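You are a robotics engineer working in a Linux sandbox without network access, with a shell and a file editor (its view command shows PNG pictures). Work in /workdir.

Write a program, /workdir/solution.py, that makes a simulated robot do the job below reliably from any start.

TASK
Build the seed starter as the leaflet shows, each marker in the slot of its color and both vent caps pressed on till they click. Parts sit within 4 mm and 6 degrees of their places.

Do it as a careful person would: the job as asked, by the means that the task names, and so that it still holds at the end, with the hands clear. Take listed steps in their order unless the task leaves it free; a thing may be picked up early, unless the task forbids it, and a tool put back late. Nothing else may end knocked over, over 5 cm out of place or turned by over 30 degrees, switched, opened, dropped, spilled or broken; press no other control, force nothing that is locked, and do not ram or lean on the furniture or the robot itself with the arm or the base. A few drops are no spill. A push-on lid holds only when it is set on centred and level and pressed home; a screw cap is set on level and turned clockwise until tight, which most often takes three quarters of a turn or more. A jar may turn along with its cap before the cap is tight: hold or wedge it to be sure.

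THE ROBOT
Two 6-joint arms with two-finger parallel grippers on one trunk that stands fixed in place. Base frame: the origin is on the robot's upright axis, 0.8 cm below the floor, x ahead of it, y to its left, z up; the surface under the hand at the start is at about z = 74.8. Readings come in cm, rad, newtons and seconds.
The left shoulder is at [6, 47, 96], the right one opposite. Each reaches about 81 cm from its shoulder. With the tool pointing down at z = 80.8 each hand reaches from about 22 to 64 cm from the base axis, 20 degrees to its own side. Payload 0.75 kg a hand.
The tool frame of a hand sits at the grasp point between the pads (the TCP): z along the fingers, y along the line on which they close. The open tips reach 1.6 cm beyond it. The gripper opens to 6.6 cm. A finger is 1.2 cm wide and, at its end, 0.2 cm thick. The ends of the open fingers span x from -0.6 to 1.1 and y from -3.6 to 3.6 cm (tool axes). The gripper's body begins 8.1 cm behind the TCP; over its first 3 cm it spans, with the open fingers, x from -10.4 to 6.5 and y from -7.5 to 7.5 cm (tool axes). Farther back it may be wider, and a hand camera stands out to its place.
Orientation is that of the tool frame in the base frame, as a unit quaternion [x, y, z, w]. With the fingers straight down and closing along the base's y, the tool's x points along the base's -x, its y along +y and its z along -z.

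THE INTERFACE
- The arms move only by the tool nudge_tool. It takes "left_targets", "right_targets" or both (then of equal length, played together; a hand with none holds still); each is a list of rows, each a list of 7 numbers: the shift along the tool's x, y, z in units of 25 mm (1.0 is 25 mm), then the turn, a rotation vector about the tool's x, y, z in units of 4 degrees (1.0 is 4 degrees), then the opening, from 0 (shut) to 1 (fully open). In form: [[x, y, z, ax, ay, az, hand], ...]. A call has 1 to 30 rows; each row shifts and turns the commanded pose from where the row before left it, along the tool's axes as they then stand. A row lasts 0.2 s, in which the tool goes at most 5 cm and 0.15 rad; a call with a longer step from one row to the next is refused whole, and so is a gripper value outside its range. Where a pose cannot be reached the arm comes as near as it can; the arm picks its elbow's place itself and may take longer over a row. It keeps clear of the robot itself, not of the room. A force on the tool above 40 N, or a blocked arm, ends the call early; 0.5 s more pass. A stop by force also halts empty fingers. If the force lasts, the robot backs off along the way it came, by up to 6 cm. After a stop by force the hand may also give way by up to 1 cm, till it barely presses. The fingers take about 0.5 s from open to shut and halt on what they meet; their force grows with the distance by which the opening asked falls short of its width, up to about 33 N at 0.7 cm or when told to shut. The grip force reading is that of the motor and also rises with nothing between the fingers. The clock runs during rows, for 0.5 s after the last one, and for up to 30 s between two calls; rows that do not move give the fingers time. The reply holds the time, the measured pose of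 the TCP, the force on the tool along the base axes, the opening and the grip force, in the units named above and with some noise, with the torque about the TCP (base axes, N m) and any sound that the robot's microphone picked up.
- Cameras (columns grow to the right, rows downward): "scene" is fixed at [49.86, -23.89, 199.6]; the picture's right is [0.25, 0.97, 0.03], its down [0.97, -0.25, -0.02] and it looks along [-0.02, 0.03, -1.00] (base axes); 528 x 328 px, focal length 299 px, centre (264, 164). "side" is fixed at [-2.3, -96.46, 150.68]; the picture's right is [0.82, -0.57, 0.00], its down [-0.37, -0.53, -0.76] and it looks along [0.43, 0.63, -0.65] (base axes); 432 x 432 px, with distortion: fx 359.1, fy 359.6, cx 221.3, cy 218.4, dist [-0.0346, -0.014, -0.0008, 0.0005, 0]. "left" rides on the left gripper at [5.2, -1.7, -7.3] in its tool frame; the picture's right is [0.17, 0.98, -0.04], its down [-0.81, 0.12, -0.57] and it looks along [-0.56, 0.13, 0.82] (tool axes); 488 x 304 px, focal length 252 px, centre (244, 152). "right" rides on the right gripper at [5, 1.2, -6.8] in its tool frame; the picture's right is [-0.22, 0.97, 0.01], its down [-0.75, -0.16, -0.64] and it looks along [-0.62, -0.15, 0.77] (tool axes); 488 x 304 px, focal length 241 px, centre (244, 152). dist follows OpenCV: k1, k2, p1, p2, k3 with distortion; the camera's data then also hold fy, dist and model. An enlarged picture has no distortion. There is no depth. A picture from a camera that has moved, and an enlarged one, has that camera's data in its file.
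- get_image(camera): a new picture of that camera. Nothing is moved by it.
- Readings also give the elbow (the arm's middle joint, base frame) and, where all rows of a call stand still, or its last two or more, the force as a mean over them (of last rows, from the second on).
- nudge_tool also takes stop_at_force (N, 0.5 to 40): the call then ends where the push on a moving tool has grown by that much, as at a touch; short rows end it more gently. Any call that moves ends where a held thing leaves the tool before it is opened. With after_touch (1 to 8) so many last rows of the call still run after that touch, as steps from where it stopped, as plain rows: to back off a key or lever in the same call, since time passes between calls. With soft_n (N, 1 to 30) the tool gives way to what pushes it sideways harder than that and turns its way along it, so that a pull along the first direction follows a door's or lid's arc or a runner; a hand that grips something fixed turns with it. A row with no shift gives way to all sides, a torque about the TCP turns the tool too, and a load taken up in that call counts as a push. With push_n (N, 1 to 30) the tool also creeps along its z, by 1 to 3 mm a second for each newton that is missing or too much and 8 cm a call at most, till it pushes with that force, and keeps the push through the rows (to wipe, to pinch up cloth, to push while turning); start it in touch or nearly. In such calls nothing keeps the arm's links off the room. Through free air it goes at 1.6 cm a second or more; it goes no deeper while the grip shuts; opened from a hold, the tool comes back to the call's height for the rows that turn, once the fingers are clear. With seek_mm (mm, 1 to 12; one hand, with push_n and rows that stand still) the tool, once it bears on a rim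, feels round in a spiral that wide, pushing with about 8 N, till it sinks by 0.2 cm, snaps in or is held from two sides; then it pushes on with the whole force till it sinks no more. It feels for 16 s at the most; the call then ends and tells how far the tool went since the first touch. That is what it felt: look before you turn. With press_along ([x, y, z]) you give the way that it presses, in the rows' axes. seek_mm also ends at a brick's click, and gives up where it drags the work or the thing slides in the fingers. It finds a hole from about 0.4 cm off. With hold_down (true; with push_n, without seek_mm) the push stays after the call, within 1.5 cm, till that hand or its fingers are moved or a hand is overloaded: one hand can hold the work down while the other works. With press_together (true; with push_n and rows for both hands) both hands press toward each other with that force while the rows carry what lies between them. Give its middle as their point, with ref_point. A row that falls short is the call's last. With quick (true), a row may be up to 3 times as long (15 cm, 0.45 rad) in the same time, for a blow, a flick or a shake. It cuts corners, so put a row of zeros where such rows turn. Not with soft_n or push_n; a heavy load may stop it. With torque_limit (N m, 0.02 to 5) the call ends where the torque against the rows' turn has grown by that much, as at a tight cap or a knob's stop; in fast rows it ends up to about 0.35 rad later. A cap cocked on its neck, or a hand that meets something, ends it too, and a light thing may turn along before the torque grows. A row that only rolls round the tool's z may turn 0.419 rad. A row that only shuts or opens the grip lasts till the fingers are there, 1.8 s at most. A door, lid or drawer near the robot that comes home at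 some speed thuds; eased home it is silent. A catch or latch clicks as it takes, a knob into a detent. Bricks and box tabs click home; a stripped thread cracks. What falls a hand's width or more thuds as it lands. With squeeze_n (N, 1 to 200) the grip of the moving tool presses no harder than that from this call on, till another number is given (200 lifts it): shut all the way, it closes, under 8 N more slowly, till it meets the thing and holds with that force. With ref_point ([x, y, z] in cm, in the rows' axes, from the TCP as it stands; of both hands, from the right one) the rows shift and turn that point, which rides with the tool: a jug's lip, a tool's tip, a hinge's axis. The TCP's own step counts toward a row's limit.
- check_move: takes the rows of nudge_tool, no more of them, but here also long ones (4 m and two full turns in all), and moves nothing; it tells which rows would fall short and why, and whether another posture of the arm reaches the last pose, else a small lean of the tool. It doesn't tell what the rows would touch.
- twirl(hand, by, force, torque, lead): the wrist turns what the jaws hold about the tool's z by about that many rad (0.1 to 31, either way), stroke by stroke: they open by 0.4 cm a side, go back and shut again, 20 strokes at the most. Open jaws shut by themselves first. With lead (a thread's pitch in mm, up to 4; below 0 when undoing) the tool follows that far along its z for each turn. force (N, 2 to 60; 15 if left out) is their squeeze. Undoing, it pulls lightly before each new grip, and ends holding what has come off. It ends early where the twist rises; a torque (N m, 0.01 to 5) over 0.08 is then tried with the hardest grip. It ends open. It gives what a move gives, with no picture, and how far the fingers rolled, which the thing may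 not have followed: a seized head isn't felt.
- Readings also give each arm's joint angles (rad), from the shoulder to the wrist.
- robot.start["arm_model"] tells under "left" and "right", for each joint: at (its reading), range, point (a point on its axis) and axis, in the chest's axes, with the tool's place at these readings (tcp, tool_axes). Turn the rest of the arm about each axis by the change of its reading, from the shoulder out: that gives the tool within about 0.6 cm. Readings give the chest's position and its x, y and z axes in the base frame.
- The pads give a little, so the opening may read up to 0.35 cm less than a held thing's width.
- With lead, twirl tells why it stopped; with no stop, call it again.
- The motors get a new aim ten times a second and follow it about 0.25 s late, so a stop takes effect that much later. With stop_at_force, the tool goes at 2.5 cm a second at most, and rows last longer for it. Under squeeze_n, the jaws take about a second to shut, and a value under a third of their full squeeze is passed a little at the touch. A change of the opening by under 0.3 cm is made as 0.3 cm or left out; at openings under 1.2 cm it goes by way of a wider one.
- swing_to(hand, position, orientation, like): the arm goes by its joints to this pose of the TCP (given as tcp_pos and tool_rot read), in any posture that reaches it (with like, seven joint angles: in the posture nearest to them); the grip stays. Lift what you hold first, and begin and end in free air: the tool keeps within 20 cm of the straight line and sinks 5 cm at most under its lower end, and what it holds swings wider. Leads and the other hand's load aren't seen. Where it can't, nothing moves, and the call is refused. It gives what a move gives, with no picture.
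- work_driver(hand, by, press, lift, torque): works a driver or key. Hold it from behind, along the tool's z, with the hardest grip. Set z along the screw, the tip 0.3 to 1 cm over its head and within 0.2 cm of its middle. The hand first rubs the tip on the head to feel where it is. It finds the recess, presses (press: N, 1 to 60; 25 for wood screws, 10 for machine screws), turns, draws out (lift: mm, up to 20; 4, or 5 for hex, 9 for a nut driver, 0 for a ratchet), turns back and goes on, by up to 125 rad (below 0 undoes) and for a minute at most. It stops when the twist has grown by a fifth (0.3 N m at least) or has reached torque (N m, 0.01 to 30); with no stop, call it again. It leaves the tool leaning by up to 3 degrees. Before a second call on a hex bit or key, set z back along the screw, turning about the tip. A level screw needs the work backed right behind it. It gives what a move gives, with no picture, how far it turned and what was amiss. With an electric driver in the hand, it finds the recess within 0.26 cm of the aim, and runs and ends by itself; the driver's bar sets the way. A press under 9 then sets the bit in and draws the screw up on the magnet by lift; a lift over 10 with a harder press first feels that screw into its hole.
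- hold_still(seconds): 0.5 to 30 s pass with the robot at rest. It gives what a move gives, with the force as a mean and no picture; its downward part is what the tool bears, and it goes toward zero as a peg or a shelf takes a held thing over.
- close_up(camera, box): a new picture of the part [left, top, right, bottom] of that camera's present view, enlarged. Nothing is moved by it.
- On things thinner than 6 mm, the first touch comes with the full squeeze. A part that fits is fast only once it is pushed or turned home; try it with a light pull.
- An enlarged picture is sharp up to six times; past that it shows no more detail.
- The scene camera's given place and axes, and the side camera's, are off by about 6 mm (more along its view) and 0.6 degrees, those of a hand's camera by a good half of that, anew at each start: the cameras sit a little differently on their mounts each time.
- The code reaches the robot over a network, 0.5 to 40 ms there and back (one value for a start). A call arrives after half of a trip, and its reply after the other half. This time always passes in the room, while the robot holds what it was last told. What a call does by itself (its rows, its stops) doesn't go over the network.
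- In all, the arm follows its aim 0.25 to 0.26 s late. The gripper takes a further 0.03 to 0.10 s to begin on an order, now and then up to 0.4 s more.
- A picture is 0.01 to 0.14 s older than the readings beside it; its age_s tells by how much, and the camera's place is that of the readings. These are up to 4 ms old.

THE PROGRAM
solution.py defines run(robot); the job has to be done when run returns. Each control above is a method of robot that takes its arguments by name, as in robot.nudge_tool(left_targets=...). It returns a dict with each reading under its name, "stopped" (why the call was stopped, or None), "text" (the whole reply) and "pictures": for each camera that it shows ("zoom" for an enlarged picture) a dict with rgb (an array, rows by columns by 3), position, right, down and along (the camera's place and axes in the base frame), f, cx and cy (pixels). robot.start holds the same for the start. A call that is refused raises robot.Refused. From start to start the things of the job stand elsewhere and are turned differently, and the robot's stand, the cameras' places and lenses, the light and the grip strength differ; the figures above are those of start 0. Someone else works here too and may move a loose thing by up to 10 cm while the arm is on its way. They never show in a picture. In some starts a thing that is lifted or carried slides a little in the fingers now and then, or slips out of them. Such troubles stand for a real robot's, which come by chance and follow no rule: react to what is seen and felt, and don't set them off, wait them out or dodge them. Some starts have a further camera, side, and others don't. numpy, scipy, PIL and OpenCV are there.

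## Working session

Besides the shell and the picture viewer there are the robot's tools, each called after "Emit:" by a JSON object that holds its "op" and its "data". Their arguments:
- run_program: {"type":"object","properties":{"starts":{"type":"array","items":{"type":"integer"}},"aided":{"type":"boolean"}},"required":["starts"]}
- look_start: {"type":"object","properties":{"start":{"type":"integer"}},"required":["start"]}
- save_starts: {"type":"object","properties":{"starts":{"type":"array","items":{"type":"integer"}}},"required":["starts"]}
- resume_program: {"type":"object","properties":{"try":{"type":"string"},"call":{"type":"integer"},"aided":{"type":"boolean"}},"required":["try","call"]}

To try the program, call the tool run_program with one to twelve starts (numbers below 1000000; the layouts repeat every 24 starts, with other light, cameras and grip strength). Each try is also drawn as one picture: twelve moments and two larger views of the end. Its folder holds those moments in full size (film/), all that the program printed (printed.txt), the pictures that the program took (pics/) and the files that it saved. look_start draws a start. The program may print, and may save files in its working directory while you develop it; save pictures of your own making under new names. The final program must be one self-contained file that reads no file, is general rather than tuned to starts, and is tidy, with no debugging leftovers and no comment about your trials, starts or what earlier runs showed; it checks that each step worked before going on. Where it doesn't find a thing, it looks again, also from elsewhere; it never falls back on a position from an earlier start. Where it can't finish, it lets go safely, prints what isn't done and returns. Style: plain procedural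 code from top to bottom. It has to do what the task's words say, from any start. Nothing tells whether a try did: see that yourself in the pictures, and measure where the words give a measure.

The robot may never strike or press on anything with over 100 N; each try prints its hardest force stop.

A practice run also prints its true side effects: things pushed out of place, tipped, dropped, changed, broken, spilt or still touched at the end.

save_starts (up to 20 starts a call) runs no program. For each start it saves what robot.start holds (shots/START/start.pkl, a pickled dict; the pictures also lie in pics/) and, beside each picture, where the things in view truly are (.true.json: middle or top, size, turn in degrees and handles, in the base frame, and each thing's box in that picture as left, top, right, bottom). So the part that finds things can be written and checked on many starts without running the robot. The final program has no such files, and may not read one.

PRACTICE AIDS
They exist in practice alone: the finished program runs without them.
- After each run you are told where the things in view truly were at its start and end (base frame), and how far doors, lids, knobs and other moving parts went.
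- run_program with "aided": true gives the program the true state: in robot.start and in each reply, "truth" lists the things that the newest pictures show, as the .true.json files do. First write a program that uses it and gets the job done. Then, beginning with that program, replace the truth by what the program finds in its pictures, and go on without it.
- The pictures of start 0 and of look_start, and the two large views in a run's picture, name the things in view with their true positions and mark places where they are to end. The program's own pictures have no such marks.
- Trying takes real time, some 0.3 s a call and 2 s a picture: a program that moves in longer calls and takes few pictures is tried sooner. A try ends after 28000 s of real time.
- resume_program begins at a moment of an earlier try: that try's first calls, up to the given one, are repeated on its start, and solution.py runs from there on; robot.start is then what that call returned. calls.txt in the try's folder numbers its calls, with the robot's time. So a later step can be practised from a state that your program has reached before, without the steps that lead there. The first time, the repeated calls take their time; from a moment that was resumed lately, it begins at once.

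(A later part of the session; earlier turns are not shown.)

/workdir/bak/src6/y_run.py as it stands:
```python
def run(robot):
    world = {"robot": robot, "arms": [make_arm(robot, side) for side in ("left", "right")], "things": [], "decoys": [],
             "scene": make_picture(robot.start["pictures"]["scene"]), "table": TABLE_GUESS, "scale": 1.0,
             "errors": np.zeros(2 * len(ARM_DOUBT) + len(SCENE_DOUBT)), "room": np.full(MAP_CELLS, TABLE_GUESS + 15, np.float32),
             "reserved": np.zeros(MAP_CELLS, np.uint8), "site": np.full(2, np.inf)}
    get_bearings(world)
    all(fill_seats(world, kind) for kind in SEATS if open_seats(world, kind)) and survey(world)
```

```bash
cd /workdir && cat src/a_motion.py src/b_shapes.py
```

```text
"""Builds the seed starter: legs, deck, pots, markers, dome and vent caps go onto the reservoir in that order.

Lengths are in cm, angles in rad; a pose is a 4 x 4 matrix in the base frame unless said otherwise.
"""
import itertools
import re

import cv2
import numpy as np
from scipy.optimize import least_squares, linear_sum_assignment
from scipy.spatial.transform import Rotation

# ---------------------------------------------------------------- poses

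UP = np.array([0.0, 0.0, 1.0])


def unit(v):
    v = np.asarray(v, float)
    return v / (np.linalg.norm(v, axis=-1, keepdims=True) + 1e-12)


def size(v):
    return np.linalg.norm(v, axis=-1)


def wrap(angle, period=2 * np.pi):
    return (angle + period / 2) % period - period / 2


def pose(shift=(0, 0, 0), turn=(0, 0, 0)):
    T = np.eye(4)
    T[:3, :3] = cv2.Rodrigues(np.array(turn, float))[0]
    T[:3, 3] = shift
    return T


def swivel(angle, axis=2):
    """Poses turned about one axis, as many as there are angles."""
    T = np.tile(np.eye(4), np.shape(angle) + (1, 1))
    i, j = (axis + 1) % 3, (axis + 2) % 3
    T[..., i, i] = T[..., j, j] = np.cos(angle)
    T[..., j, i], T[..., i, j] = np.sin(angle), -np.sin(angle)
    return T


def flat(x, y, z, yaw=0.0):
    x, y, z, yaw = np.broadcast_arrays(x, y, z, yaw)
    T = swivel(yaw)
    T[..., :3, 3] = np.stack([x, y, z], -1)
    return T


def inv(T):
    return np.linalg.inv(T)


def carry(T, points):
    return np.asarray(points, float) @ T[:3, :3].T + T[:3, 3]


def carry_all(poses, points):
    return points @ np.swapaxes(poses[..., :3, :3], -1, -2) + poses[..., None, :3, 3]


def turn_of(T):
    return Rotation.from_matrix(T[..., :3, :3]).as_rotvec()


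def twist(T):
    return np.concatenate([T[..., :3, 3], turn_of(T)], -1)


def yaw_of(T):
    return np.arctan2(T[1, 0] - T[0, 1], T[0, 0] + T[1, 1])


def tilt_of(T):
    return np.arccos(np.clip(T[..., 2, 2], -1, 1))


def apart(a, b):
    """How far two poses differ, in cm at the edge of a large part."""
    return size(twist(inv(a) @ b) * [1, 1, 1, 12, 12, 12])


def raised(T, height):
    return flat(0, 0, height) @ T


def hand_pose(point, yaw, lean=0.0):
    """Tool pose with level jaws; the fingers point down and, by lean, toward the heading yaw."""
    return flat(*point, yaw) @ swivel(np.pi - lean, 1)


# ---------------------------------------------------------------- arms

# Angles of an arm: heading, slope of the upper arm, bend of the elbow, roll, pitch and spin of the hand.
LOWEST = np.array([-2.6, -1.2, 0.3, -2.3, 0.17, -2.85])
HIGHEST = np.array([2.6, 1.412, 2.7, 2.3, 2.1, 2.85])
# How far an arm may be from its readings: joint offsets, sag, shift of the shoulder, shift and turn of the tool.
ARM_DOUBT = np.array([0.03] * 5 + [0.1] + [0.02] * 4 + [0.3] * 3 + [0.15] * 3 + [0.01] * 3)
FULL_OPENING = 6.6


def make_arm(robot, side):
    model = robot.start["arm_model"][side]
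    shoulder, elbow, wrist = np.array(model["point"])[[1, 3, 5]]
    arm = {"robot": robot, "side": side, "shoulder": shoulder + robot.start["chest position"],
           "links": size([elbow - shoulder, wrist - elbow, model["tcp"] - wrist]),
           "errors": np.zeros(len(ARM_DOUBT)), "play": np.array([5, 14, 8, 2, 2, 5]) / 1000,
           "opening": FULL_OPENING, "load": None, "hold": None, "gauge": 0.0, "parked": False, "direction": 0,
           "sounds": [], "failures": []}
    take_readings(arm, robot.start)
    arm["aim"] = arm["q"]
    return arm


def forward(arm, q):
    upper, fore, hand = (pose(length * UP) for length in arm["links"])
    q = np.moveaxis(q, -1, 0)
    return (pose(arm["shoulder"]) @ swivel(q[0]) @ swivel(q[1], 1) @ upper @ swivel(q[2], 1) @ fore
            @ swivel(q[3]) @ swivel(q[4], 1) @ hand @ swivel(q[5]))


def inverse(arm, T, least_bend=0.0):
    """Angles for tool poses, elbow up. Out of reach, the arm points toward the pose with the least bend."""
    upper, fore, hand = arm["links"]
    x, y, z = np.moveaxis(T[..., :3, 3] - hand * T[..., :3, 2] - arm["shoulder"], -1, 0)
    heading = np.arctan2(y, x)
    bend = np.arccos(np.clip((x * x + y * y + z * z - upper ** 2 - fore ** 2) / (2 * upper * fore), -1, np.cos(least_bend)))
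    slope = np.arctan2(np.hypot(x, y), z) - np.arctan2(fore * np.sin(bend), upper + fore * np.cos(bend))
    M = swivel(-slope - bend, 1) @ swivel(-heading) @ T
    return np.stack([heading, slope, bend, np.arctan2(M[..., 1, 2], M[..., 0, 2]), tilt_of(M),
                     np.arctan2(M[..., 2, 1], -M[..., 2, 0])], -1)


def burden(q):
    """The pull of gravity on each joint, 1 at its worst."""
    _, slope, bend, roll, pitch, _ = np.moveaxis(q, -1, 0)
    out, rise = np.sin(slope + bend), np.cos(slope + bend)
    return np.stack([0 * out, 0.6 * np.sin(slope) + 0.4 * out, out, -out * np.sin(roll) * np.sin(pitch),
                     out * np.cos(roll) * np.cos(pitch) + rise * np.sin(pitch), 0 * out], -1)


def joint_errors(q, errors):
    return errors[:6] + burden(q) * np.r_[0, errors[6:10], 0]


def tool_at(arm, q=None, errors=None):
    """Where the tool truly is when the motors read q."""
    q, errors = arm["q"] if q is None else q, arm["errors"] if errors is None else errors
    return pose(errors[10:13]) @ forward(arm, q + joint_errors(q, errors)) @ pose(errors[13:16], errors[16:19])


def angles_for(arm, T, least_bend=0.0):
    errors = arm["errors"]
    q = inverse(arm, pose(-errors[10:13]) @ T @ inv(pose(errors[13:16], errors[16:19])), least_bend)
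    return q - joint_errors(q - joint_errors(q, errors), errors)


def lead(arm, q, direction):
    """How far the motors' aim has to run ahead of joints that are to move in the given directions."""
    load = burden(q)
    return load * [0, -0.026, -0.006, 0, 0, 0] + direction * arm["play"] * np.where(np.arange(6) == 1, load / 0.85, 1)


def take_readings(arm, reply):
    side = arm["side"]
    arm["q"] = inverse(arm, pose(reply[side + "_tcp_pos"], Rotation.from_quat(reply[side + "_tool_rot"]).as_rotvec()))
    arm["width"] = reply[side + "_width"]
    arm["force"] = np.array(reply.get(side + "_mean force", reply[side + "_force"]))


def send(arm, aims, **options):
    """Lead the motors' aim through these angles, one row each. Tells whether all rows ran."""
    rows, last = [], forward(arm, arm["aim"])
    for T in forward(arm, np.array(aims)):
        step = twist(inv(last) @ T)
        for left in range(int(max(size(step[:3]) / 4.9, size(step[3:]) / 0.145)) + 1, 0, -1):
            step = twist(inv(last) @ T) / left
            rows.append([*(step[:3] / 2.5).tolist(), *(np.degrees(step[3:]) / 4).tolist(), float(arm["opening"] / FULL_OPENING)])
            last = last @ pose(step[:3], step[3:])
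    arm["parked"] = False
    for first in range(0, len(rows), 30):
        reply = arm["robot"].nudge_tool(**{arm["side"] + "_targets": rows[first:first + 30]}, **options)
        take_readings(arm, reply)
        arm["sounds"] += re.findall(r"\b(?:snap|click|pop)\b", "".join(re.findall("heard.*", reply["text"])))
        if reply["stopped"] or "out of reach" in reply["text"] or "push_n" in options:
            arm["aim"], arm["direction"] = arm["q"] + lead(arm, arm["q"], 0), 0
            return False
    arm["aim"] = aims[-1]
    return True


def follow(arm, path, touching=False, start=None):
    """Take the joints through a path of angles, allowing for their friction. A miss in free air corrects later aims."""
    at, aims = arm["q"] if start is None else start, []
    for q in path:
        moving = abs(q - at) > 0.0015
        arm["direction"], at = np.where(moving, np.sign(q - at), arm["direction"]), np.where(moving, q, at)
        aims.append(q + lead(arm, q, arm["direction"]))
    done = send(arm, aims + aims[-1:])
    if done and not touching:
        miss = arm["q"] - path[-1]
        arm["aim"] = arm["aim"] + 0.6 * miss / max(1, abs(miss).max() / 0.025)
    return done


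def line(start, goal, count=12):
    shares = np.linspace(0, 1, count)[:, None]
    poses = np.tile(start, (count, 1, 1))
    poses[:, :3, :3] = start[:3, :3] @ Rotation.from_rotvec(shares * turn_of(inv(start) @ goal)).as_matrix()
    poses[:, :3, 3] += shares * (goal[:3, 3] - start[:3, 3])
    return poses


def paced(arm, poses, stride):
    """Angles, row by row, that pass through the poses at up to stride cm a row with a gentle start and end."""
    angles = np.clip(angles_for(arm, poses, LOWEST[2]), LOWEST - 0.1, HIGHEST + 0.03)
    steps = twist(inv(poses[:-1]) @ poses[1:])
    run = np.r_[0, np.cumsum(np.maximum(size(steps[:, :3]), 30 * np.maximum(size(steps[:, 3:]), 0.6 * abs(np.diff(angles, axis=0)).max(1))))]
    speeds = [1.0]
    while sum(speeds) * stride / 3 < run[-1]:
        count = len(speeds) + 1
        speeds = [min(k + 1, count - k, 3) for k in range(count)]
    at = np.cumsum(speeds) / sum(speeds) * run[-1]
    return list(np.column_stack([np.interp(at, run, column) for column in angles.T]))


def glide(arm, *goals, stride=1.5, touching=False):
    """Move the tool in straight lines from goal to goal."""
    stops = [tool_at(arm), *goals]
    return follow(arm, [q for a, b in zip(stops, stops[1:]) for q in paced(arm, line(a, b), stride)], touching)


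def settle(arm, goal, tolerance=0.2):
    for _ in range(3):
        miss = twist(inv(goal) @ tool_at(arm))
        if (size(miss[:3]) < tolerance and size(miss[3:]) < tolerance / 8) or arm["force"][2] > 18:
            break
        glide(arm, goal)


def shift(arm, *steps, stride=0.4):
    """Move on by these steps without turning, which is the finest motion that the arm has."""
    tool, aims = tool_at(arm), []
    start = pose(-forward(arm, angles_for(arm, tool))[:3, 3]) @ forward(arm, arm["aim"])
    for step in steps:
        count = int(size(step) / stride) + 1
        for _ in range(count):
            tool = pose(step / count) @ tool
            aims.append(inverse(arm, pose(forward(arm, angles_for(arm, tool))[:3, 3]) @ start))
        aims.append(aims[-1])
    return send(arm, aims)


def jaw_width(arm):
    return arm["gauge"] if arm["load"] else arm["width"]


def set_grip(arm, opening, squeeze=200):
    arm["opening"] = min(opening, FULL_OPENING)
    send(arm, [arm["aim"]] * 4, squeeze_n=squeeze)


def measure_play(arm):
    """Rock all joints to and fro to learn how much motion their friction swallows."""
    middle, lags = arm["aim"], []
    for direction in (1, -1, 1):
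        send(arm, [middle + direction * 0.01 * k for k in (1, 2, 3, 4, 4)])
        lags.append(arm["aim"] - arm["q"])
    expected = lead(arm, middle, 1) - lead(arm, middle, -1)
    arm["play"][:3] *= np.clip(((lags[0] + lags[2]) / 2 - lags[1]) / expected, 0.5, 1.8)[:3]


# ---------------------------------------------------------------- the parts, as convex pieces

# A tone is a colour to compare with, and how much lightness counts in that. For the tone "any", every edge counts.
TONES = {
    "pale": ((190, 215, 255), 0.0), "white": ((255, 255, 255), 1.0), "dark": ((0, 0, 0), 1.0),
    "bright": ((900, 850, 600), 1.0), "green": ((0, 110, 45), 0.0), "clay": ((200, 55, 25), 0.2),
    "red": ((200, 0, 5), 0.0), "yellow": ((225, 210, 0), 0.0), "lime": ((30, 190, 15), 0.0),
    "orange": ((250, 110, 0), 0.0), "pink": ((255, 180, 245), 1.0), "blue": ((20, 90, 240), 0.0),
}
COLOURS = ("red", "yellow", "lime", "orange", "pink", "blue")
SOCKETS = [(x, y) for x in (-10.78, 10.78) for y in (-3.6, 3.6)]
HOLES = [(x, y) for y in (3.6, -3.6) for x in (-6.8, 0.0, 6.8)]
SLOTS = [(x, y) for y in (7.18, -7.18) for x in (-6.8, 0.0, 6.8)]
RINGS = [(-7.5, 0.0), (7.5, 0.0)]
RACK_PITCH, RACK_FLOOR = 4.2, 0.8


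def piece(corners, tone, rank=1, facing=None, through=0):
    """A piece hides edges of no higher rank (rank 0 hides none); with facing, only seen from that side.

    With through, the piece is one mouth of a hole and shows only inside the piece that many places on.
    """
    return {"corners": np.asarray(corners, float), "tone": tone, "rank": rank, "facing": facing, "through": through}


def moved(shape, T, scale=1.0):
    return [dict(part, corners=carry(T, part["corners"] * scale),
                 facing=None if part["facing"] is None else T[:3, :3] @ part["facing"]) for part in shape]


def shiny(shape):
    """Seen from near by, pale parts mirror their surroundings, so that only their outline tells."""
    return [dict(part, tone="any") if part["tone"] == "pale" else part for part in shape if part["tone"] != "white"]


def above(shape, level):
    return [dict(part, corners=np.maximum(part["corners"], [-np.inf, -np.inf, level])) for part in shape]


def lathe(*profile):
    angles = np.linspace(0, 2 * np.pi, 36, endpoint=False)
    return np.array([(r * np.cos(a), r * np.sin(a), z) for r, z in profile for a in angles])


def block(half_x, half_y, heights, x=0.0, y=0.0, rounding=0.0):
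    corners = []
    for sx, sy, z in itertools.product((1, -1), (1, -1), heights):
        for a in np.linspace(0, np.pi / 2, 4 if rounding else 1):
            corners.append((x + sx * (half_x - rounding + rounding * np.cos(a)), y + sy * (half_y - rounding + rounding * np.sin(a)), z))
        corners += [(x + sx * u, y + sy * half_y, z) for u in np.arange(1.2, half_x - 1.5, 2.4)]
        corners += [(x + sx * half_x, y + sy * v, z) for v in np.arange(1.2, half_y - 1.5, 2.4)]
    return np.array(corners)


def finger_shape(width, length=5.6):
    tip = np.array([(x, width / 2 + y, 1.6) for x in (-0.2, 0.82) for y in (0.045, 0.22)])
    taper = np.array([(x, y, -1) for x in (-0.4, 0.17) for y in (0.119, 0.53)])
    return [piece(np.vstack([tip, tip + length * taper]) * [1, side, 1], "dark") for side in (1, -1)]


def socket_shape():
    return [piece(lathe((1.15, 1.74)), "bright"), piece(lathe((0.76, 1.65)), "dark", 2)]


def hole_shape():
    return [piece(lathe((2.37, 0.0)), "any", 0, through=1), piece(lathe((2.37, 0.5)), "any", 0, through=-1)]


def slot_shape(colour):
    return [piece(block(2.21, 0.61, [0.5]), colour), piece(block(0.96, 0.5, [0.5, 1.68], rounding=0.08), colour),
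            piece(block(0.655, 0.2, [1.68]), "dark", 2)]


def ring_shape():
    return [piece(lathe((1.1, 7.25), (1.1, 8.05)), "green"),
            piece(lathe((0.84, 7.25)), "pale", 2, through=1), piece(lathe((0.84, 8.05)), "pale", 2, through=-1)]


def spread(shapes, places):
    return [part for shape, (x, y) in zip(shapes, places) for part in moved(shape, flat(x, y, 0))]


def reservoir_shape():
    outline = np.vstack([block(12.7, 9.2, [0], rounding=1.0), block(13.02, 9.53, [2.45], rounding=1.3), block(12.85, 9.36, [2.8], rounding=1.15)])
    walls = [piece(block(0.1, 9.0, [1.0, 2.85], x=side * 12.4), None, 3, (side, 0, 0)) for side in (1, -1)]
    walls += [piece(block(12.5, 0.1, [1.0, 2.85], y=side * 8.9), None, 3, (0, side, 0)) for side in (1, -1)]
    return [piece(outline, "green", 0), piece(block(9.2, 7.0, [0.32]), "white", 0)] + walls + spread([socket_shape()] * 4, SOCKETS)


def deck_shape():
    return ([piece(block(12.5, 9.0, [0, 1.1]), "dark", 0), piece(block(2.5, 0.4, [0.5, 2.6]), None, 3)]
            + spread([hole_shape()] * 6, HOLES) + spread(map(slot_shape, COLOURS), SLOTS))


def dome_shape():
    handle = np.vstack([block(2.17, 0.75, [7.35, 9.3], rounding=0.3), block(1.97, 0.55, [7.25, 9.5], rounding=0.15)])
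    return [piece(handle, "green"), piece(block(12.0, 8.5, [0, 7.05], rounding=0.6), "pale", 0)] + spread([ring_shape()] * 2, RINGS)


def leg_shape():
    return [piece(lathe((0.65, 0), (0.7, 0.05), (0.7, 3.95), (0.65, 4.0)), "pale"), piece(lathe((0.42, 3.7), (0.42, 4.6), (0.15, 5.2)), "pale")]


def pot_shape():
    return [piece(lathe((1.84, 0), (2.28, 4.85)), "clay"), piece(lathe((2.5, 4.85), (2.5, 6.2)), "clay"),
            piece(lathe((2.33, 5.65)), "dark", 2, through=1), piece(lathe((2.33, 6.2)), "dark", 2, through=-1)]


def marker_shape(colour):
    return [piece(block(0.6, 0.15, [0, 3.6]), colour), piece(block(1.5, 0.15, [3.4, 5.6]), colour)]


def cap_shape():
    return [piece(lathe((1.55, 0), (1.55, 1.17), (1.35, 1.37)), "pale"), piece(lathe((1.48, 1.3)), "white", 2)]


def shape_of(world, thing):
    makers = {"reservoir": reservoir_shape, "deck": deck_shape, "dome": dome_shape, "leg": leg_shape, "pot": pot_shape, "cap": cap_shape}
    shape = marker_shape(thing["colour"]) if thing["kind"] == "marker" else makers[thing["kind"]]()
    return moved(shape, np.eye(4), world["scale"])


# The room that each part takes up, as convex lumps.
LUMPS = {
    "reservoir": [block(12.7, 9.2, [0, 0.3])] + [block(0.3, 9.4, [0, 2.8], x=x) for x in (-12.7, 12.7)]
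    + [block(12.9, 0.3, [0, 2.8], y=y) for y in (-9.2, 9.2)] + [lathe((1.15, 0), (1.15, 1.74)) + (x, y, 0) for x, y in SOCKETS],
    "deck": [block(12.5, 9.0, [0, 0.5]), block(2.5, 0.4, [0, 2.6])] + [block(0.96, 0.5, [0, 1.68], x, y) for x, y in SLOTS],
    "dome": [block(12.0, 8.5, [0, 7.25]), block(2.2, 0.75, [7.25, 9.5])],
    "rack": [block(12.8, 2.2, [0, 0.8]), block(11.8, 0.8, [0, 2.3])],
    "leg": [lathe((0.7, 0), (0.7, 4.0), (0.2, 5.2))[::6]],
    "pot": [lathe((1.85, 0), (2.5, 4.8), (2.5, 6.2))[::3]],
    "marker": [np.vstack([block(0.6, 0.15, [0]), block(1.5, 0.15, [3.4, 5.6])])],
    "cap": [lathe((1.55, 0), (1.55, 1.37))[::4]],
}
# The ways in which a small part can rest on a level top, about its middle: standing first.
RESTS = {
    "leg": [np.eye(4), pose((-2.4, 0, 0.7), (0, np.pi / 2, 0))],
    "pot": [np.eye(4), pose((-3.3, 0, 1.83), (0, np.pi / 2 - 0.135, 0))],
    "cap": [np.eye(4)],
}
SLANTS = {"pot": [pose((-3.3 * np.sin(tilt), 0, tilt - 0.5), (0, tilt, 0)) for tilt in (0.35, 0.7, 1.05)]}


def sized(world, T):
    """A pose within a part, for the size that the parts have."""
    return flat(*T[:3, 3] * (world["scale"] - 1)) @ T
```

```bash
cd /workdir && cat src/i_job.py src/y_run.py
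```

```text
# ---------------------------------------------------------------- taking and setting parts

SQUEEZE = {"pot": 20}
# How far above its seat a part may come to rest and still be in, and the offsets of one try after another.
GAPS = {"leg": 0.4, "deck": 0.35, "pot": 1.4, "marker": 0.7, "dome": 0.25, "cap": 0.5}
SCATTER = 0.1 * np.array([(0, 0), (0, 0), (1, 0), (-1, 0), (0, 0.8), (0, -0.8), (0, 0), (2, 0), (-2, 0), (1, 0.8), (-1, -0.8),
                          (-1, 0.8), (1, -0.8), (3, 0), (-3, 0), (0, 1.6), (0, -1.6)])
STIFFNESS = np.array([43, 280, 227, 10, 80, 10]) * 100.0


def spot(world, arm, thing, radius):
    """Measure a loose thing with the hand's camera. Tells whether it is there."""
    T, kind = thing["pose"], thing["kind"]
    round_one = kind in AMOUNTS and tilt_of(T) < 0.2
    rise, tilt = (radius, radius / 10) if thing.get("fallen") else (0.3 if kind in LARGE else 0.12, 0.06 if kind == "marker" else 0.006)
    slack = (radius, radius, rise, tilt, tilt, 0.002 if round_one else 0.08)
    pictures, shape = look(world, arm), shape_of(world, thing)
    if kind == "marker":
        found = locate_marker(pictures[0], showing(world, thing), T, slack, radius)
    else:
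        turns = np.linspace(-0.04, 0.04, 5) * radius if kind in LARGE else (0.0,)
        found = locate(pictures, shiny(shape) if radius < 1 else shape, T, slack, radius, turns, pivot=pose(carry(T, (kind == "pot") * 4 * UP)))
    if found["share"] > 0.45:
        thing["pose"] = found["pose"]
    return found["share"] > 0.45


def holding(arm, give=0.6):
    return arm["width"] > max(arm["gauge"] - give, 0.25 * arm["gauge"])


def clicked(arm):
    return arm["sounds"][-1:] not in ([], ["pop"])


def merit(found):
    return found["count"] * (2 - 1 / max(found["share"], 0.1))


def inspect_load(world, arm, pictures, sunk=False):
    """Measure how the load sits in the fingers; from then on it hides what lies behind it in these pictures."""
    tool, shape = tool_at(arm), shiny((showing if sunk else shape_of)(world, arm["load"]))
    pinch, slack = tool @ pose(PINCH), np.array([0.08, 0.025, 0.06, 0.012, 0.05, 0.012])
    found = locate(pictures, shape, tool @ arm["hold"], slack, pivot=pinch)
    if arm["load"]["kind"] != "marker":
        slid = locate(pictures, shape, tool @ arm["hold"], 5 * slack, 1.2, np.arange(-0.4, 0.41, 0.05), 1, pinch)
        found = slid if slid["share"] > 0.65 and slid["count"] * slid["share"] > 1.4 * found["count"] * found["share"] else found
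    elif not sunk:
        swung = [locate(pictures, shape, pinch @ swivel(turn, 1) @ pose(-PINCH) @ arm["hold"], slack, pivot=pinch) for turn in np.arange(-0.56, 0.6, 0.08)]
        found = max([found] + [other for other in swung if merit(other) > 1.05 * merit(found) + 2], key=merit)
    if found["share"] > 0.4:
        arm["hold"] = inv(tool) @ found["pose"]
    for picture in pictures:
        hide(picture, shape, tool @ arm["hold"])


def relax(arm):
    """Let the motors aim at where the joints are, so that the hand presses on nothing."""
    arm["direction"] = 0
    send(arm, [arm["q"] + lead(arm, arm["q"], 0)] * 2)


def press(arm, force):
    """Aim the motors so far beyond where the joints are that the pinch bears down with this force."""
    nudged = carry_all(forward(arm, arm["q"] + 1e-3 * np.eye(6)), PINCH[None])[:, 0]
    give = -force * (nudged - carry(forward(arm, arm["q"]), PINCH))[:, 2] / 1e-3 / STIFFNESS
    aim = arm["q"] + lead(arm, arm["q"], np.clip(give / 0.004, -1, 1)) + give
    return send(arm, [*np.linspace(arm["aim"], aim, 7)[1:], aim])


def let_go(world, arm):
    """Open the jaws and back off; the load is noted where it was held."""
    thing, width = arm["load"], jaw_width(arm)
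    relax(arm)
    if thing:
        thing["pose"], arm["load"] = tool_at(arm) @ arm["hold"], None
        world["things"].append(thing)
    set_grip(arm, width + 1.2)
    glide(arm, tool_at(arm) @ HOVER)
    return thing


def pick(world, plan):
    arm, thing, grip = plan["arm"], plan["thing"], plan["grip"]
    arm["opening"] = min(plan["width"] + 1.8, FULL_OPENING)
    if not travel(world, arm, thing["pose"] @ grip @ HOVER):
        return False
    for distance, radius in ((1.8, 2.0), (0.0, 0.5)):
        if not spot(world, arm, thing, radius):
            world["vacant"].append(thing["pose"])
            if not (built_on(world, thing) or thing.get("fallen")):
                forget(world, thing)
            return False
        settle(arm, thing["pose"] @ grip @ pose(-distance * UP), 0.2 + distance / 10)
    set_grip(arm, 0.0, SQUEEZE.get(thing["kind"], 200))
    arm["gauge"] = plan["width"]
    if not holding(arm) or arm["width"] > arm["gauge"] + 0.3:
        let_go(world, arm)
        return False
    hold = inv(tool_at(arm)) @ thing["pose"]
    arm.update(load=thing, sounds=[], hold=pose(-carry(hold @ grip, PINCH) * [0, 1, 0]) @ hold)
    forget(world, thing)
    thing["fallen"] = False
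    world["racked"] = [colour for colour in world["racked"] if colour != thing.get("colour")]
    return True


def best_turn(world, arm, T, lift):
    """Among the poses that are like T for the load, the one to which this arm can best bring it as it is held."""
    options = T @ symmetries(arm["load"]["kind"])
    poses = options @ inv(arm["hold"])
    cost = hand_cost(arm, height_maps(world), poses, arm["gauge"] + 0.8, lift).clip(0, 20) + 20 * shortfall(arm, poses)
    return options[(cost + size(turn_of(inv(tool_at(arm)) @ poses)) / 10).argmin()]


def set_down(world, arm, T):
    """Stand the load on the table."""
    T = best_turn(world, arm, T, 3)
    if not (travel(world, arm, raised(T, 1.5) @ inv(arm["hold"])) and holding(arm, np.inf)):
        return False
    inspect_load(world, arm, look(world, arm))
    settle(arm, raised(T, 1) @ inv(arm["hold"]), 0.3)
    shift(arm, -(gap_to(arm, T) + 0.25) * UP)
    _say('   set', gap_to(arm, T), arm["force"].round())
    let_go(world, arm)["pose"] = T
    return True


def mouth_shape(world, thing):
    makers = {"leg": socket_shape, "pot": hole_shape, "cap": ring_shape}
    shape = slot_shape(thing["colour"]) if thing["kind"] == "marker" else makers[thing["kind"]]()
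    return moved(shape, flat(0, 0, -SEATS[thing["kind"]][2] * world["scale"]), world["scale"])


def spot_host(world, picture, host, seat):
    """Measure with a hand's camera the part that has this seat. Gives its level pose as that arm sees it, or None."""
    T = pose_of(host)
    hide_built(world, picture, host)
    found = locate([picture], with_pots(world, host), T, (1, 1, 0.2, 0.008, 0.008, 0.03), 1.5, pivot=T @ pose(seat[:3, 3]))
    return flat(*carry(found["pose"], seat[:3, 3]), yaw_of(found["pose"])) @ pose(-seat[:3, 3]) if found["share"] > 0.4 else None


def seat_from_hand(world, arm, host, seat, sunk=False):
    """Measure a small load and its seat with the hand's camera. Gives the seat's pose as this arm sees it, or None."""
    thing = arm["load"]
    wide, near = look(world, arm, carry(pose_of(host) @ seat, (SEATS[thing["kind"]][3] + 0.8) * UP))
    unscreened = dict(near, screens=[])
    inspect_load(world, arm, [wide, near], sunk)
    T = spot_host(world, wide, host, seat)
    if T is None:
        return None
    put(host, raised(T, (pose_of(host) - T)[2, 3]))
    hide_built(world, near, host)
    mouth = mouth_shape(world, thing)
    found = locate([near], mouth, T @ seat, (0.1, 0.1, 0.04, 0.001, 0.001, 0.003))
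    target = found["pose"] if found["share"] > 0.5 else T @ seat
    gaping = sunk and thing["kind"] == "marker" and locate([unscreened], mouth[-1:], target, [0.001] * 6)["share"] > 0.6
    return None if gaping else target


def scout(world, plan):
    """A large part will hide its seat from the hand that holds it, so that hand has a look at the seat beforehand."""
    arm, host = plan["arm"], host_for(world, plan["thing"]["kind"])
    views = raised(plan["place"] @ symmetries(plan["thing"]["kind"]) @ plan["grip"], 2) @ HOVER
    view = views[strain(arm, views).argmin()]
    view = next((T for T in (view @ pose((4, 0, -5)), view @ pose((2, 0, -2))) if np.isfinite(strain(arm, T))), view)
    T = spot_host(world, look(world, arm)[0], host, np.eye(4)) if travel(world, arm, view) else None
    arm["offset"] = np.eye(4) if T is None else T @ inv(pose_of(host))


def seat_from_above(world, arm, host, seat):
    """Measure a large load, and make sure from above that its seat has stayed. Gives the seat's pose as this arm sees it, or None."""
    inspect_load(world, arm, look(world, arm))
    held, before = tool_at(arm) @ arm["hold"], pose_of(host)
    picture = look_down(world, arm, before[:3, 3])
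    hide(picture, [dict(part, corners=part["corners"] * 1.04) for part in shape_of(world, arm["load"])], held)
    if not recheck(world, picture, host):
        return None
    if apart(before, pose_of(host)) < 0.4:
        put(host, before)
    return arm["offset"] @ pose_of(host) @ seat


def gap_to(arm, target):
    return (tool_at(arm) @ arm["hold"] - target)[2, 3]


def feel_in(arm, force):
    """Push down and feel around until the load sinks into its seat."""
    send(arm, [arm["aim"]] * 3, push_n=force, seek_mm=3, press_along=(-tool_at(arm)[2, :3]).tolist())


def miss_of(arm, target):
    return twist(inv(target) @ tool_at(arm) @ arm["hold"])


def home_in(world, arm, foot, mouth, tolerance):
    """Bring the foot, a pose in the tool's frame, a little way through the mouth.

    The hand comes down again and again along one slanting way, on which no joint turns back, till it stops right over the mouth.
    """
    goal = mouth @ inv(foot)
    reach = carry(goal, -arm["links"][2] * UP) - arm["shoulder"]
    outward = unit(reach * [1, 1, 0])
    sinking = outward * max(0, reach[2]) / size(reach[:2]) - UP
    way, drift = sinking + (outward + np.cross(UP, outward)) / 3, sinking + 0.12 * outward
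    if not step_over(world, arm, pose(-1.3 * sinking) @ goal):
        return False
    for attempt, height in enumerate([0.8] + [0.35] * 11):
        start, *path = (angles_for(arm, pose(-height * drift - back * way) @ goal) for back in (0, 0.5, 1, 1, 0.67, 0.33, 0))
        if not follow(arm, path, start=start):
            return False
        left = (tool_at(arm) @ foot - mouth)[:3, 3]
        if size(left + left[2] * drift) < tolerance + 0.005 * attempt and 0.1 < left[2] < 0.6:
            done = shift(arm, (left[2] + 0.55) * sinking)
            _say('   pecks', attempt + 1, 'bite', twist(inv(mouth) @ tool_at(arm) @ foot)[:3], arm["force"].round())
            return done
        if attempt > 1 and size(left) > 1.2:
            break
    _say('   NOT HOMED', attempt, left)
    return False


def lower_into(world, arm, target):
    """Set the load into its seat; if it lands on the rim, feel for the way in. Tells whether it is down."""
    kind = arm["load"]["kind"]
    depth = SEATS[kind][3] * world["scale"]
    if not (step_over(world, arm, raised(target, APPROACH[kind]) @ inv(arm["hold"]))
            and home_in(world, arm, arm["hold"], raised(target, depth), 0.15 if kind == "pot" else 0.055)):
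        return False
    if gap_to(arm, target) < depth - 0.25:
        glide(arm, raised(target, DROP.get(kind, 0) - 0.4) @ inv(arm["hold"]), stride=0.7, touching=True)
        _say('   down', miss_of(arm, target)[:3], arm["force"].round())
    for attempt in range(0 if kind == "marker" else 3):
        level = gap_to(arm, target)
        if holding(arm) and not clicked(arm) and (level > GAPS[kind] or (kind, attempt) == ("dome", 0)):
            feel_in(arm, 10)
            _say('   felt', miss_of(arm, target), arm["force"].round())
            if gap_to(arm, target) > level - 0.15:
                break
    return clicked(arm) or gap_to(arm, target) < GAPS[kind]


def lookout(world, arm, host, seat):
    """A tool pose near the seat at which the load leaves the seat, or the part that has it, in view."""
    thing, target = arm["load"], pose_of(host) @ seat
    goal = raised(target, APPROACH[thing["kind"]]) @ inv(arm["hold"])
    x, y = np.mgrid[-7:7.1, -7:7.1:0.5].reshape(2, -1)
    offsets = carry(swivel(yaw_of(target)), np.c_[x, y, 0 * x])
    options = flat(*offsets.T) @ goal
    cost = strain(arm, options).clip(0, 4) / 4 + shortfall(arm, options) + 0.5 * failed_near(arm, options, 1.5)
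    if thing["kind"] in LARGE:
        cost += size(offsets - 7 * unit((arm["shoulder"] - goal[:3, 3]) * [1, 1, 0])) / 10 - size(offsets).clip(0, 7) / 5
    else:
        view = dict(arm["view"], screens=[])
        hide(view, finger_shape(arm["gauge"], 7.5) + moved(shape_of(world, thing), arm["hold"]), np.eye(4))
        pixels = project(view, carry_all(inv(options) @ target, np.vstack([part["corners"][::3] for part in mouth_shape(world, thing)])))
        shown = np.all([within(view, pixels, 15)] + [outside(screen, pixels) > 6 for screen in view["screens"]], axis=0)
        cost += 0.08 * size(offsets) - shown.mean(1) - 0.05 * (thing["kind"] == "marker") * np.sign(seat[1, 3]) * offsets @ pose_of(host)[:3, 1]
    goal = options[cost.argmin()]
    return raised(goal, max(0, 0.8 - headroom(height_maps(world)[1], goal, hand_points(world, arm))))


def line_up(world, arm, host, seat):
    """Hold the load near its seat and measure both. Gives the seat's pose as this arm sees it, or None."""
    target, measure = None, seat_from_above if arm["load"]["kind"] in LARGE else seat_from_hand
    for _ in range(3):
        before = pose_of(host) @ seat @ inv(arm["hold"])
        if not (holding(arm) and step_over(world, arm, lookout(world, arm, host, seat))):
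            return None
        target = measure(world, arm, host, seat)
        if target is None:
            arm["failures"].append(tool_at(arm))
            recheck(world, look_down(world, arm, pose_of(host)[:3, 3]), host, 12)
        elif apart(before, target @ inv(arm["hold"])) < 1:
            break
    return target


def is_seated(world, arm, host, seat, target):
    """Before letting go, make sure by sight that the load is down in its seat."""
    kind = arm["load"]["kind"]
    if kind in AMOUNTS:
        return True
    if kind in LARGE:
        inspect_load(world, arm, look(world, arm))
    else:
        target = seat_from_hand(world, arm, host, seat, sunk=True)
    _say('   seated', target is not None and miss_of(arm, target))
    return target is not None and gap_to(arm, target) < GAPS[kind] + 0.1 and size(miss_of(arm, target)[:2]) < (0.9 if kind in LARGE else 0.5)


def confirm(world, arm, thing, host, seat):
    """Measure a part that the hand has let go, if need be from more sides. Tells whether it is in this seat."""
    start, kind = tool_at(arm), thing["kind"]
    shape = shiny(showing(world, thing))
    for aside in (5, -5, -2.5, 2.5) if kind == "marker" else (0, 3.5, -3.5):
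        view = raised(start, abs(aside) / 3) @ pose((0, aside, 0))
        if aside and not (np.isfinite(strain(arm, view)) and glide(arm, view)):
            continue
        picture = look(world, arm)[0]
        slack = (0.3, 0.3, 0.3, 0.04, 0.04, 0.04)
        finds = [locate([picture], shape, thing["pose"], slack, radius) for radius in ((0, 0.7, 1.5, 3) if kind in LARGE else (0, 0.7))]
        if kind == "marker":
            finds += [locate([picture], shape, thing["pose"] @ swivel(turn, 0), slack) for turn in (-0.08, 0.08)]
            finds.append(locate_marker(picture, shape, thing["pose"], slack, 0.75))
        found = max(finds, key=merit)
        hide(picture, shape, found["pose"])
        T = arm["offset"] @ pose_of(host) if kind in LARGE else spot_host(world, picture, host, seat)
        if found["share"] > 0.45 and T is not None:
            miss = inv(T @ seat) @ found["pose"]
            _say('   confirm', found["share"], miss[:3, 3], tilt_of(miss))
            if size(miss[:2, 3]) < (1.0 if kind in LARGE else 0.5) and miss[2, 3] < 0.6 and tilt_of(miss) < 0.2:
                thing["pose"] = found["pose"]
                return True
    return False


def press_home(world, arm, cap, host, seat):
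    """Press a cap with the shut fingertips. Tells whether it has clicked and has not popped off again."""
    opening, lookout_pose = arm["opening"], tool_at(arm)
    for _ in range(3):
        tip = np.array([0.3 - np.clip(5 * lookout_pose[2, 0], -0.5, 0.5), 0, 1.6])
        top = pose(carry(cap["pose"], 1.37 * world["scale"] * UP))
        set_grip(arm, 0.0)
        if home_in(world, arm, pose(tip, -turn_of(lookout_pose)), top, 0.1):
            for force in (8, 13, 18, 23, 28, 32):
                if (force > 8 and clicked(arm)) or not press(arm, force) or carry(tool_at(arm), tip)[2] < top[2, 3] - 1.1:
                    break
                _say('   pressed', carry(tool_at(arm), tip) - top[:3, 3], arm["force"].round())
        relax(arm)
        glide(arm, raised(tool_at(arm), 1.5))
        arm["opening"] = opening
        glide(arm, lookout_pose)
        if not confirm(world, arm, cap, host, seat) or clicked(arm):
            break
    return clicked(arm)


def note_fall(world, thing):
    thing["fallen"] = True
    world["dropped"].add(thing["kind"])


def place(world, arm, number):
    """Build the load into the seat with this number. Tells whether that worked."""
    thing, kind = arm["load"], arm["load"]["kind"]
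    host, misses = host_for(world, kind), 0
    for x, y in SCATTER[:None if kind == "marker" else 11]:
        frame = raised(pose_of(host), DROP.get(kind, 0))
        seat = inv(frame) @ best_turn(world, arm, frame @ seat_poses(world, kind)[number], APPROACH[kind])
        target = line_up(world, arm, host, seat)
        if target is None:
            misses += 1
            if misses > 2 or not (holding(arm) and find_stack(world, overview(world))):
                return False
            continue
        if (lower_into(world, arm, target @ flat(x, y, 0)) and is_seated(world, arm, host, seat, target)) or not holding(arm):
            let_go(world, arm)
            done = (confirm(world, arm, thing, host, seat) or clicked(arm)) and (kind != "cap" or press_home(world, arm, thing, host, seat))
            if not done:
                note_fall(world, thing)
            elif suits(thing, number):
                thing.update(host=host, seat=seat, number=number)
            return done
        arm["failures"].append(target @ inv(arm["hold"]))
        relax(arm)
        glide(arm, raised(tool_at(arm), max(0, APPROACH[kind] - gap_to(arm, target))), stride=0.9)
    return False


def put_back(world, arm):
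    """Stand whatever the hand still holds on the nearest free spot."""
    if arm["load"] and holding(arm, np.inf):
        maps = height_maps(world)
        spots = free_spots(world, arm["load"], maps)
        poses = spots[:, None] @ symmetries(arm["load"]["kind"]) @ inv(arm["hold"])
        cost = hand_cost(arm, maps, poses, arm["gauge"] + 1.8, 3).min(1).clip(0, 20) + size((spots - tool_at(arm))[:, :2, 3]) / 30
        if len(spots) and set_down(world, arm, spots[cost.argmin()]):
            return
        if holding(arm, np.inf):
            send(arm, [angles_for(arm, raised(tool_at(arm), world["table"] + 2 - tool_at(arm)[2, 3]))], stop_at_force=12)
    if arm["load"]:
        note_fall(world, let_go(world, arm))


def slide(world, arm, way):
    """Draw the load over the table."""
    done = follow(arm, paced(arm, np.array([tool_at(arm), *(raised(way[1:], 0.25) @ inv(arm["hold"]))]), 0.9), touching=True)
    _say('   slid', twist(inv(way[-1]) @ tool_at(arm) @ arm["hold"]), arm["force"].round())
    glide(arm, raised(tool_at(arm), -0.3), touching=True)
    thing = let_go(world, arm)
    thing["pose"] = flat(*thing["pose"][:2, 3], world["table"], yaw_of(thing["pose"]))
    survey(world)
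    return done


def carry_out(world, plan):
    arm = plan["arm"]
    if plan["thing"]["kind"] in LARGE and "number" in plan:
        scout(world, plan)
    if not pick(world, plan):
        arm["failures"].append(plan["thing"]["pose"] @ plan["grip"])
        return False
    if "way" in plan:
        return slide(world, arm, plan["way"])
    done = glide(arm, raised(tool_at(arm), 2.6), stride=0.9)
    if done:
        inspect_load(world, arm, look(world, arm))
        done = place(world, arm, plan["number"]) if "number" in plan else set_down(world, arm, plan["place"])
    if not done:
        put_back(world, arm)
    return done


def fill_seats(world, kind):
    """Build in all parts of a kind. After each mishap, look everything over anew."""
    for _ in range(8):
        survey(world)
        sited = kind not in ("leg", "deck")
        for _ in range(24 if world["stack seen"] and all_of(world, SEATS[kind][0]) else 0):
            plan = None if sited else plan_site(world)
            sited = not plan
            plan = plan or plan_next(world, kind)
            if not (plan and carry_out(world, plan)):
                break
            if not open_seats(world, kind):
                return True
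    return False


def run(robot):
    world = {"robot": robot, "arms": [make_arm(robot, side) for side in ("left", "right")],
             "scene": make_picture(robot.start["pictures"]["scene"]), "errors": np.zeros(2 * len(ARM_DOUBT) + len(SCENE_DOUBT)),
             "table": TABLE_GUESS, "room": np.full(MAP_CELLS, TABLE_GUESS + 15, np.float32), "corners": np.zeros((0, 3)),
             "scale": 1.0, "things": [], "racked": list(COLOURS), "vacant": [], "dropped": set()}
    try:
        if get_bearings(world):
            for kind in SEATS:
                if open_seats(world, kind) and not fill_seats(world, kind):
                    break
    except robot.Refused as refusal:
        print("A call was refused:", refusal)
    for arm in world["arms"]:
        put_back(world, arm)
        park(world, arm)
    missing = [f"{len(open_seats(world, kind))} x {kind}" for kind in SEATS if open_seats(world, kind)]
    print("Not built in: " + ", ".join(missing) if missing else "The seed starter is built.")
```

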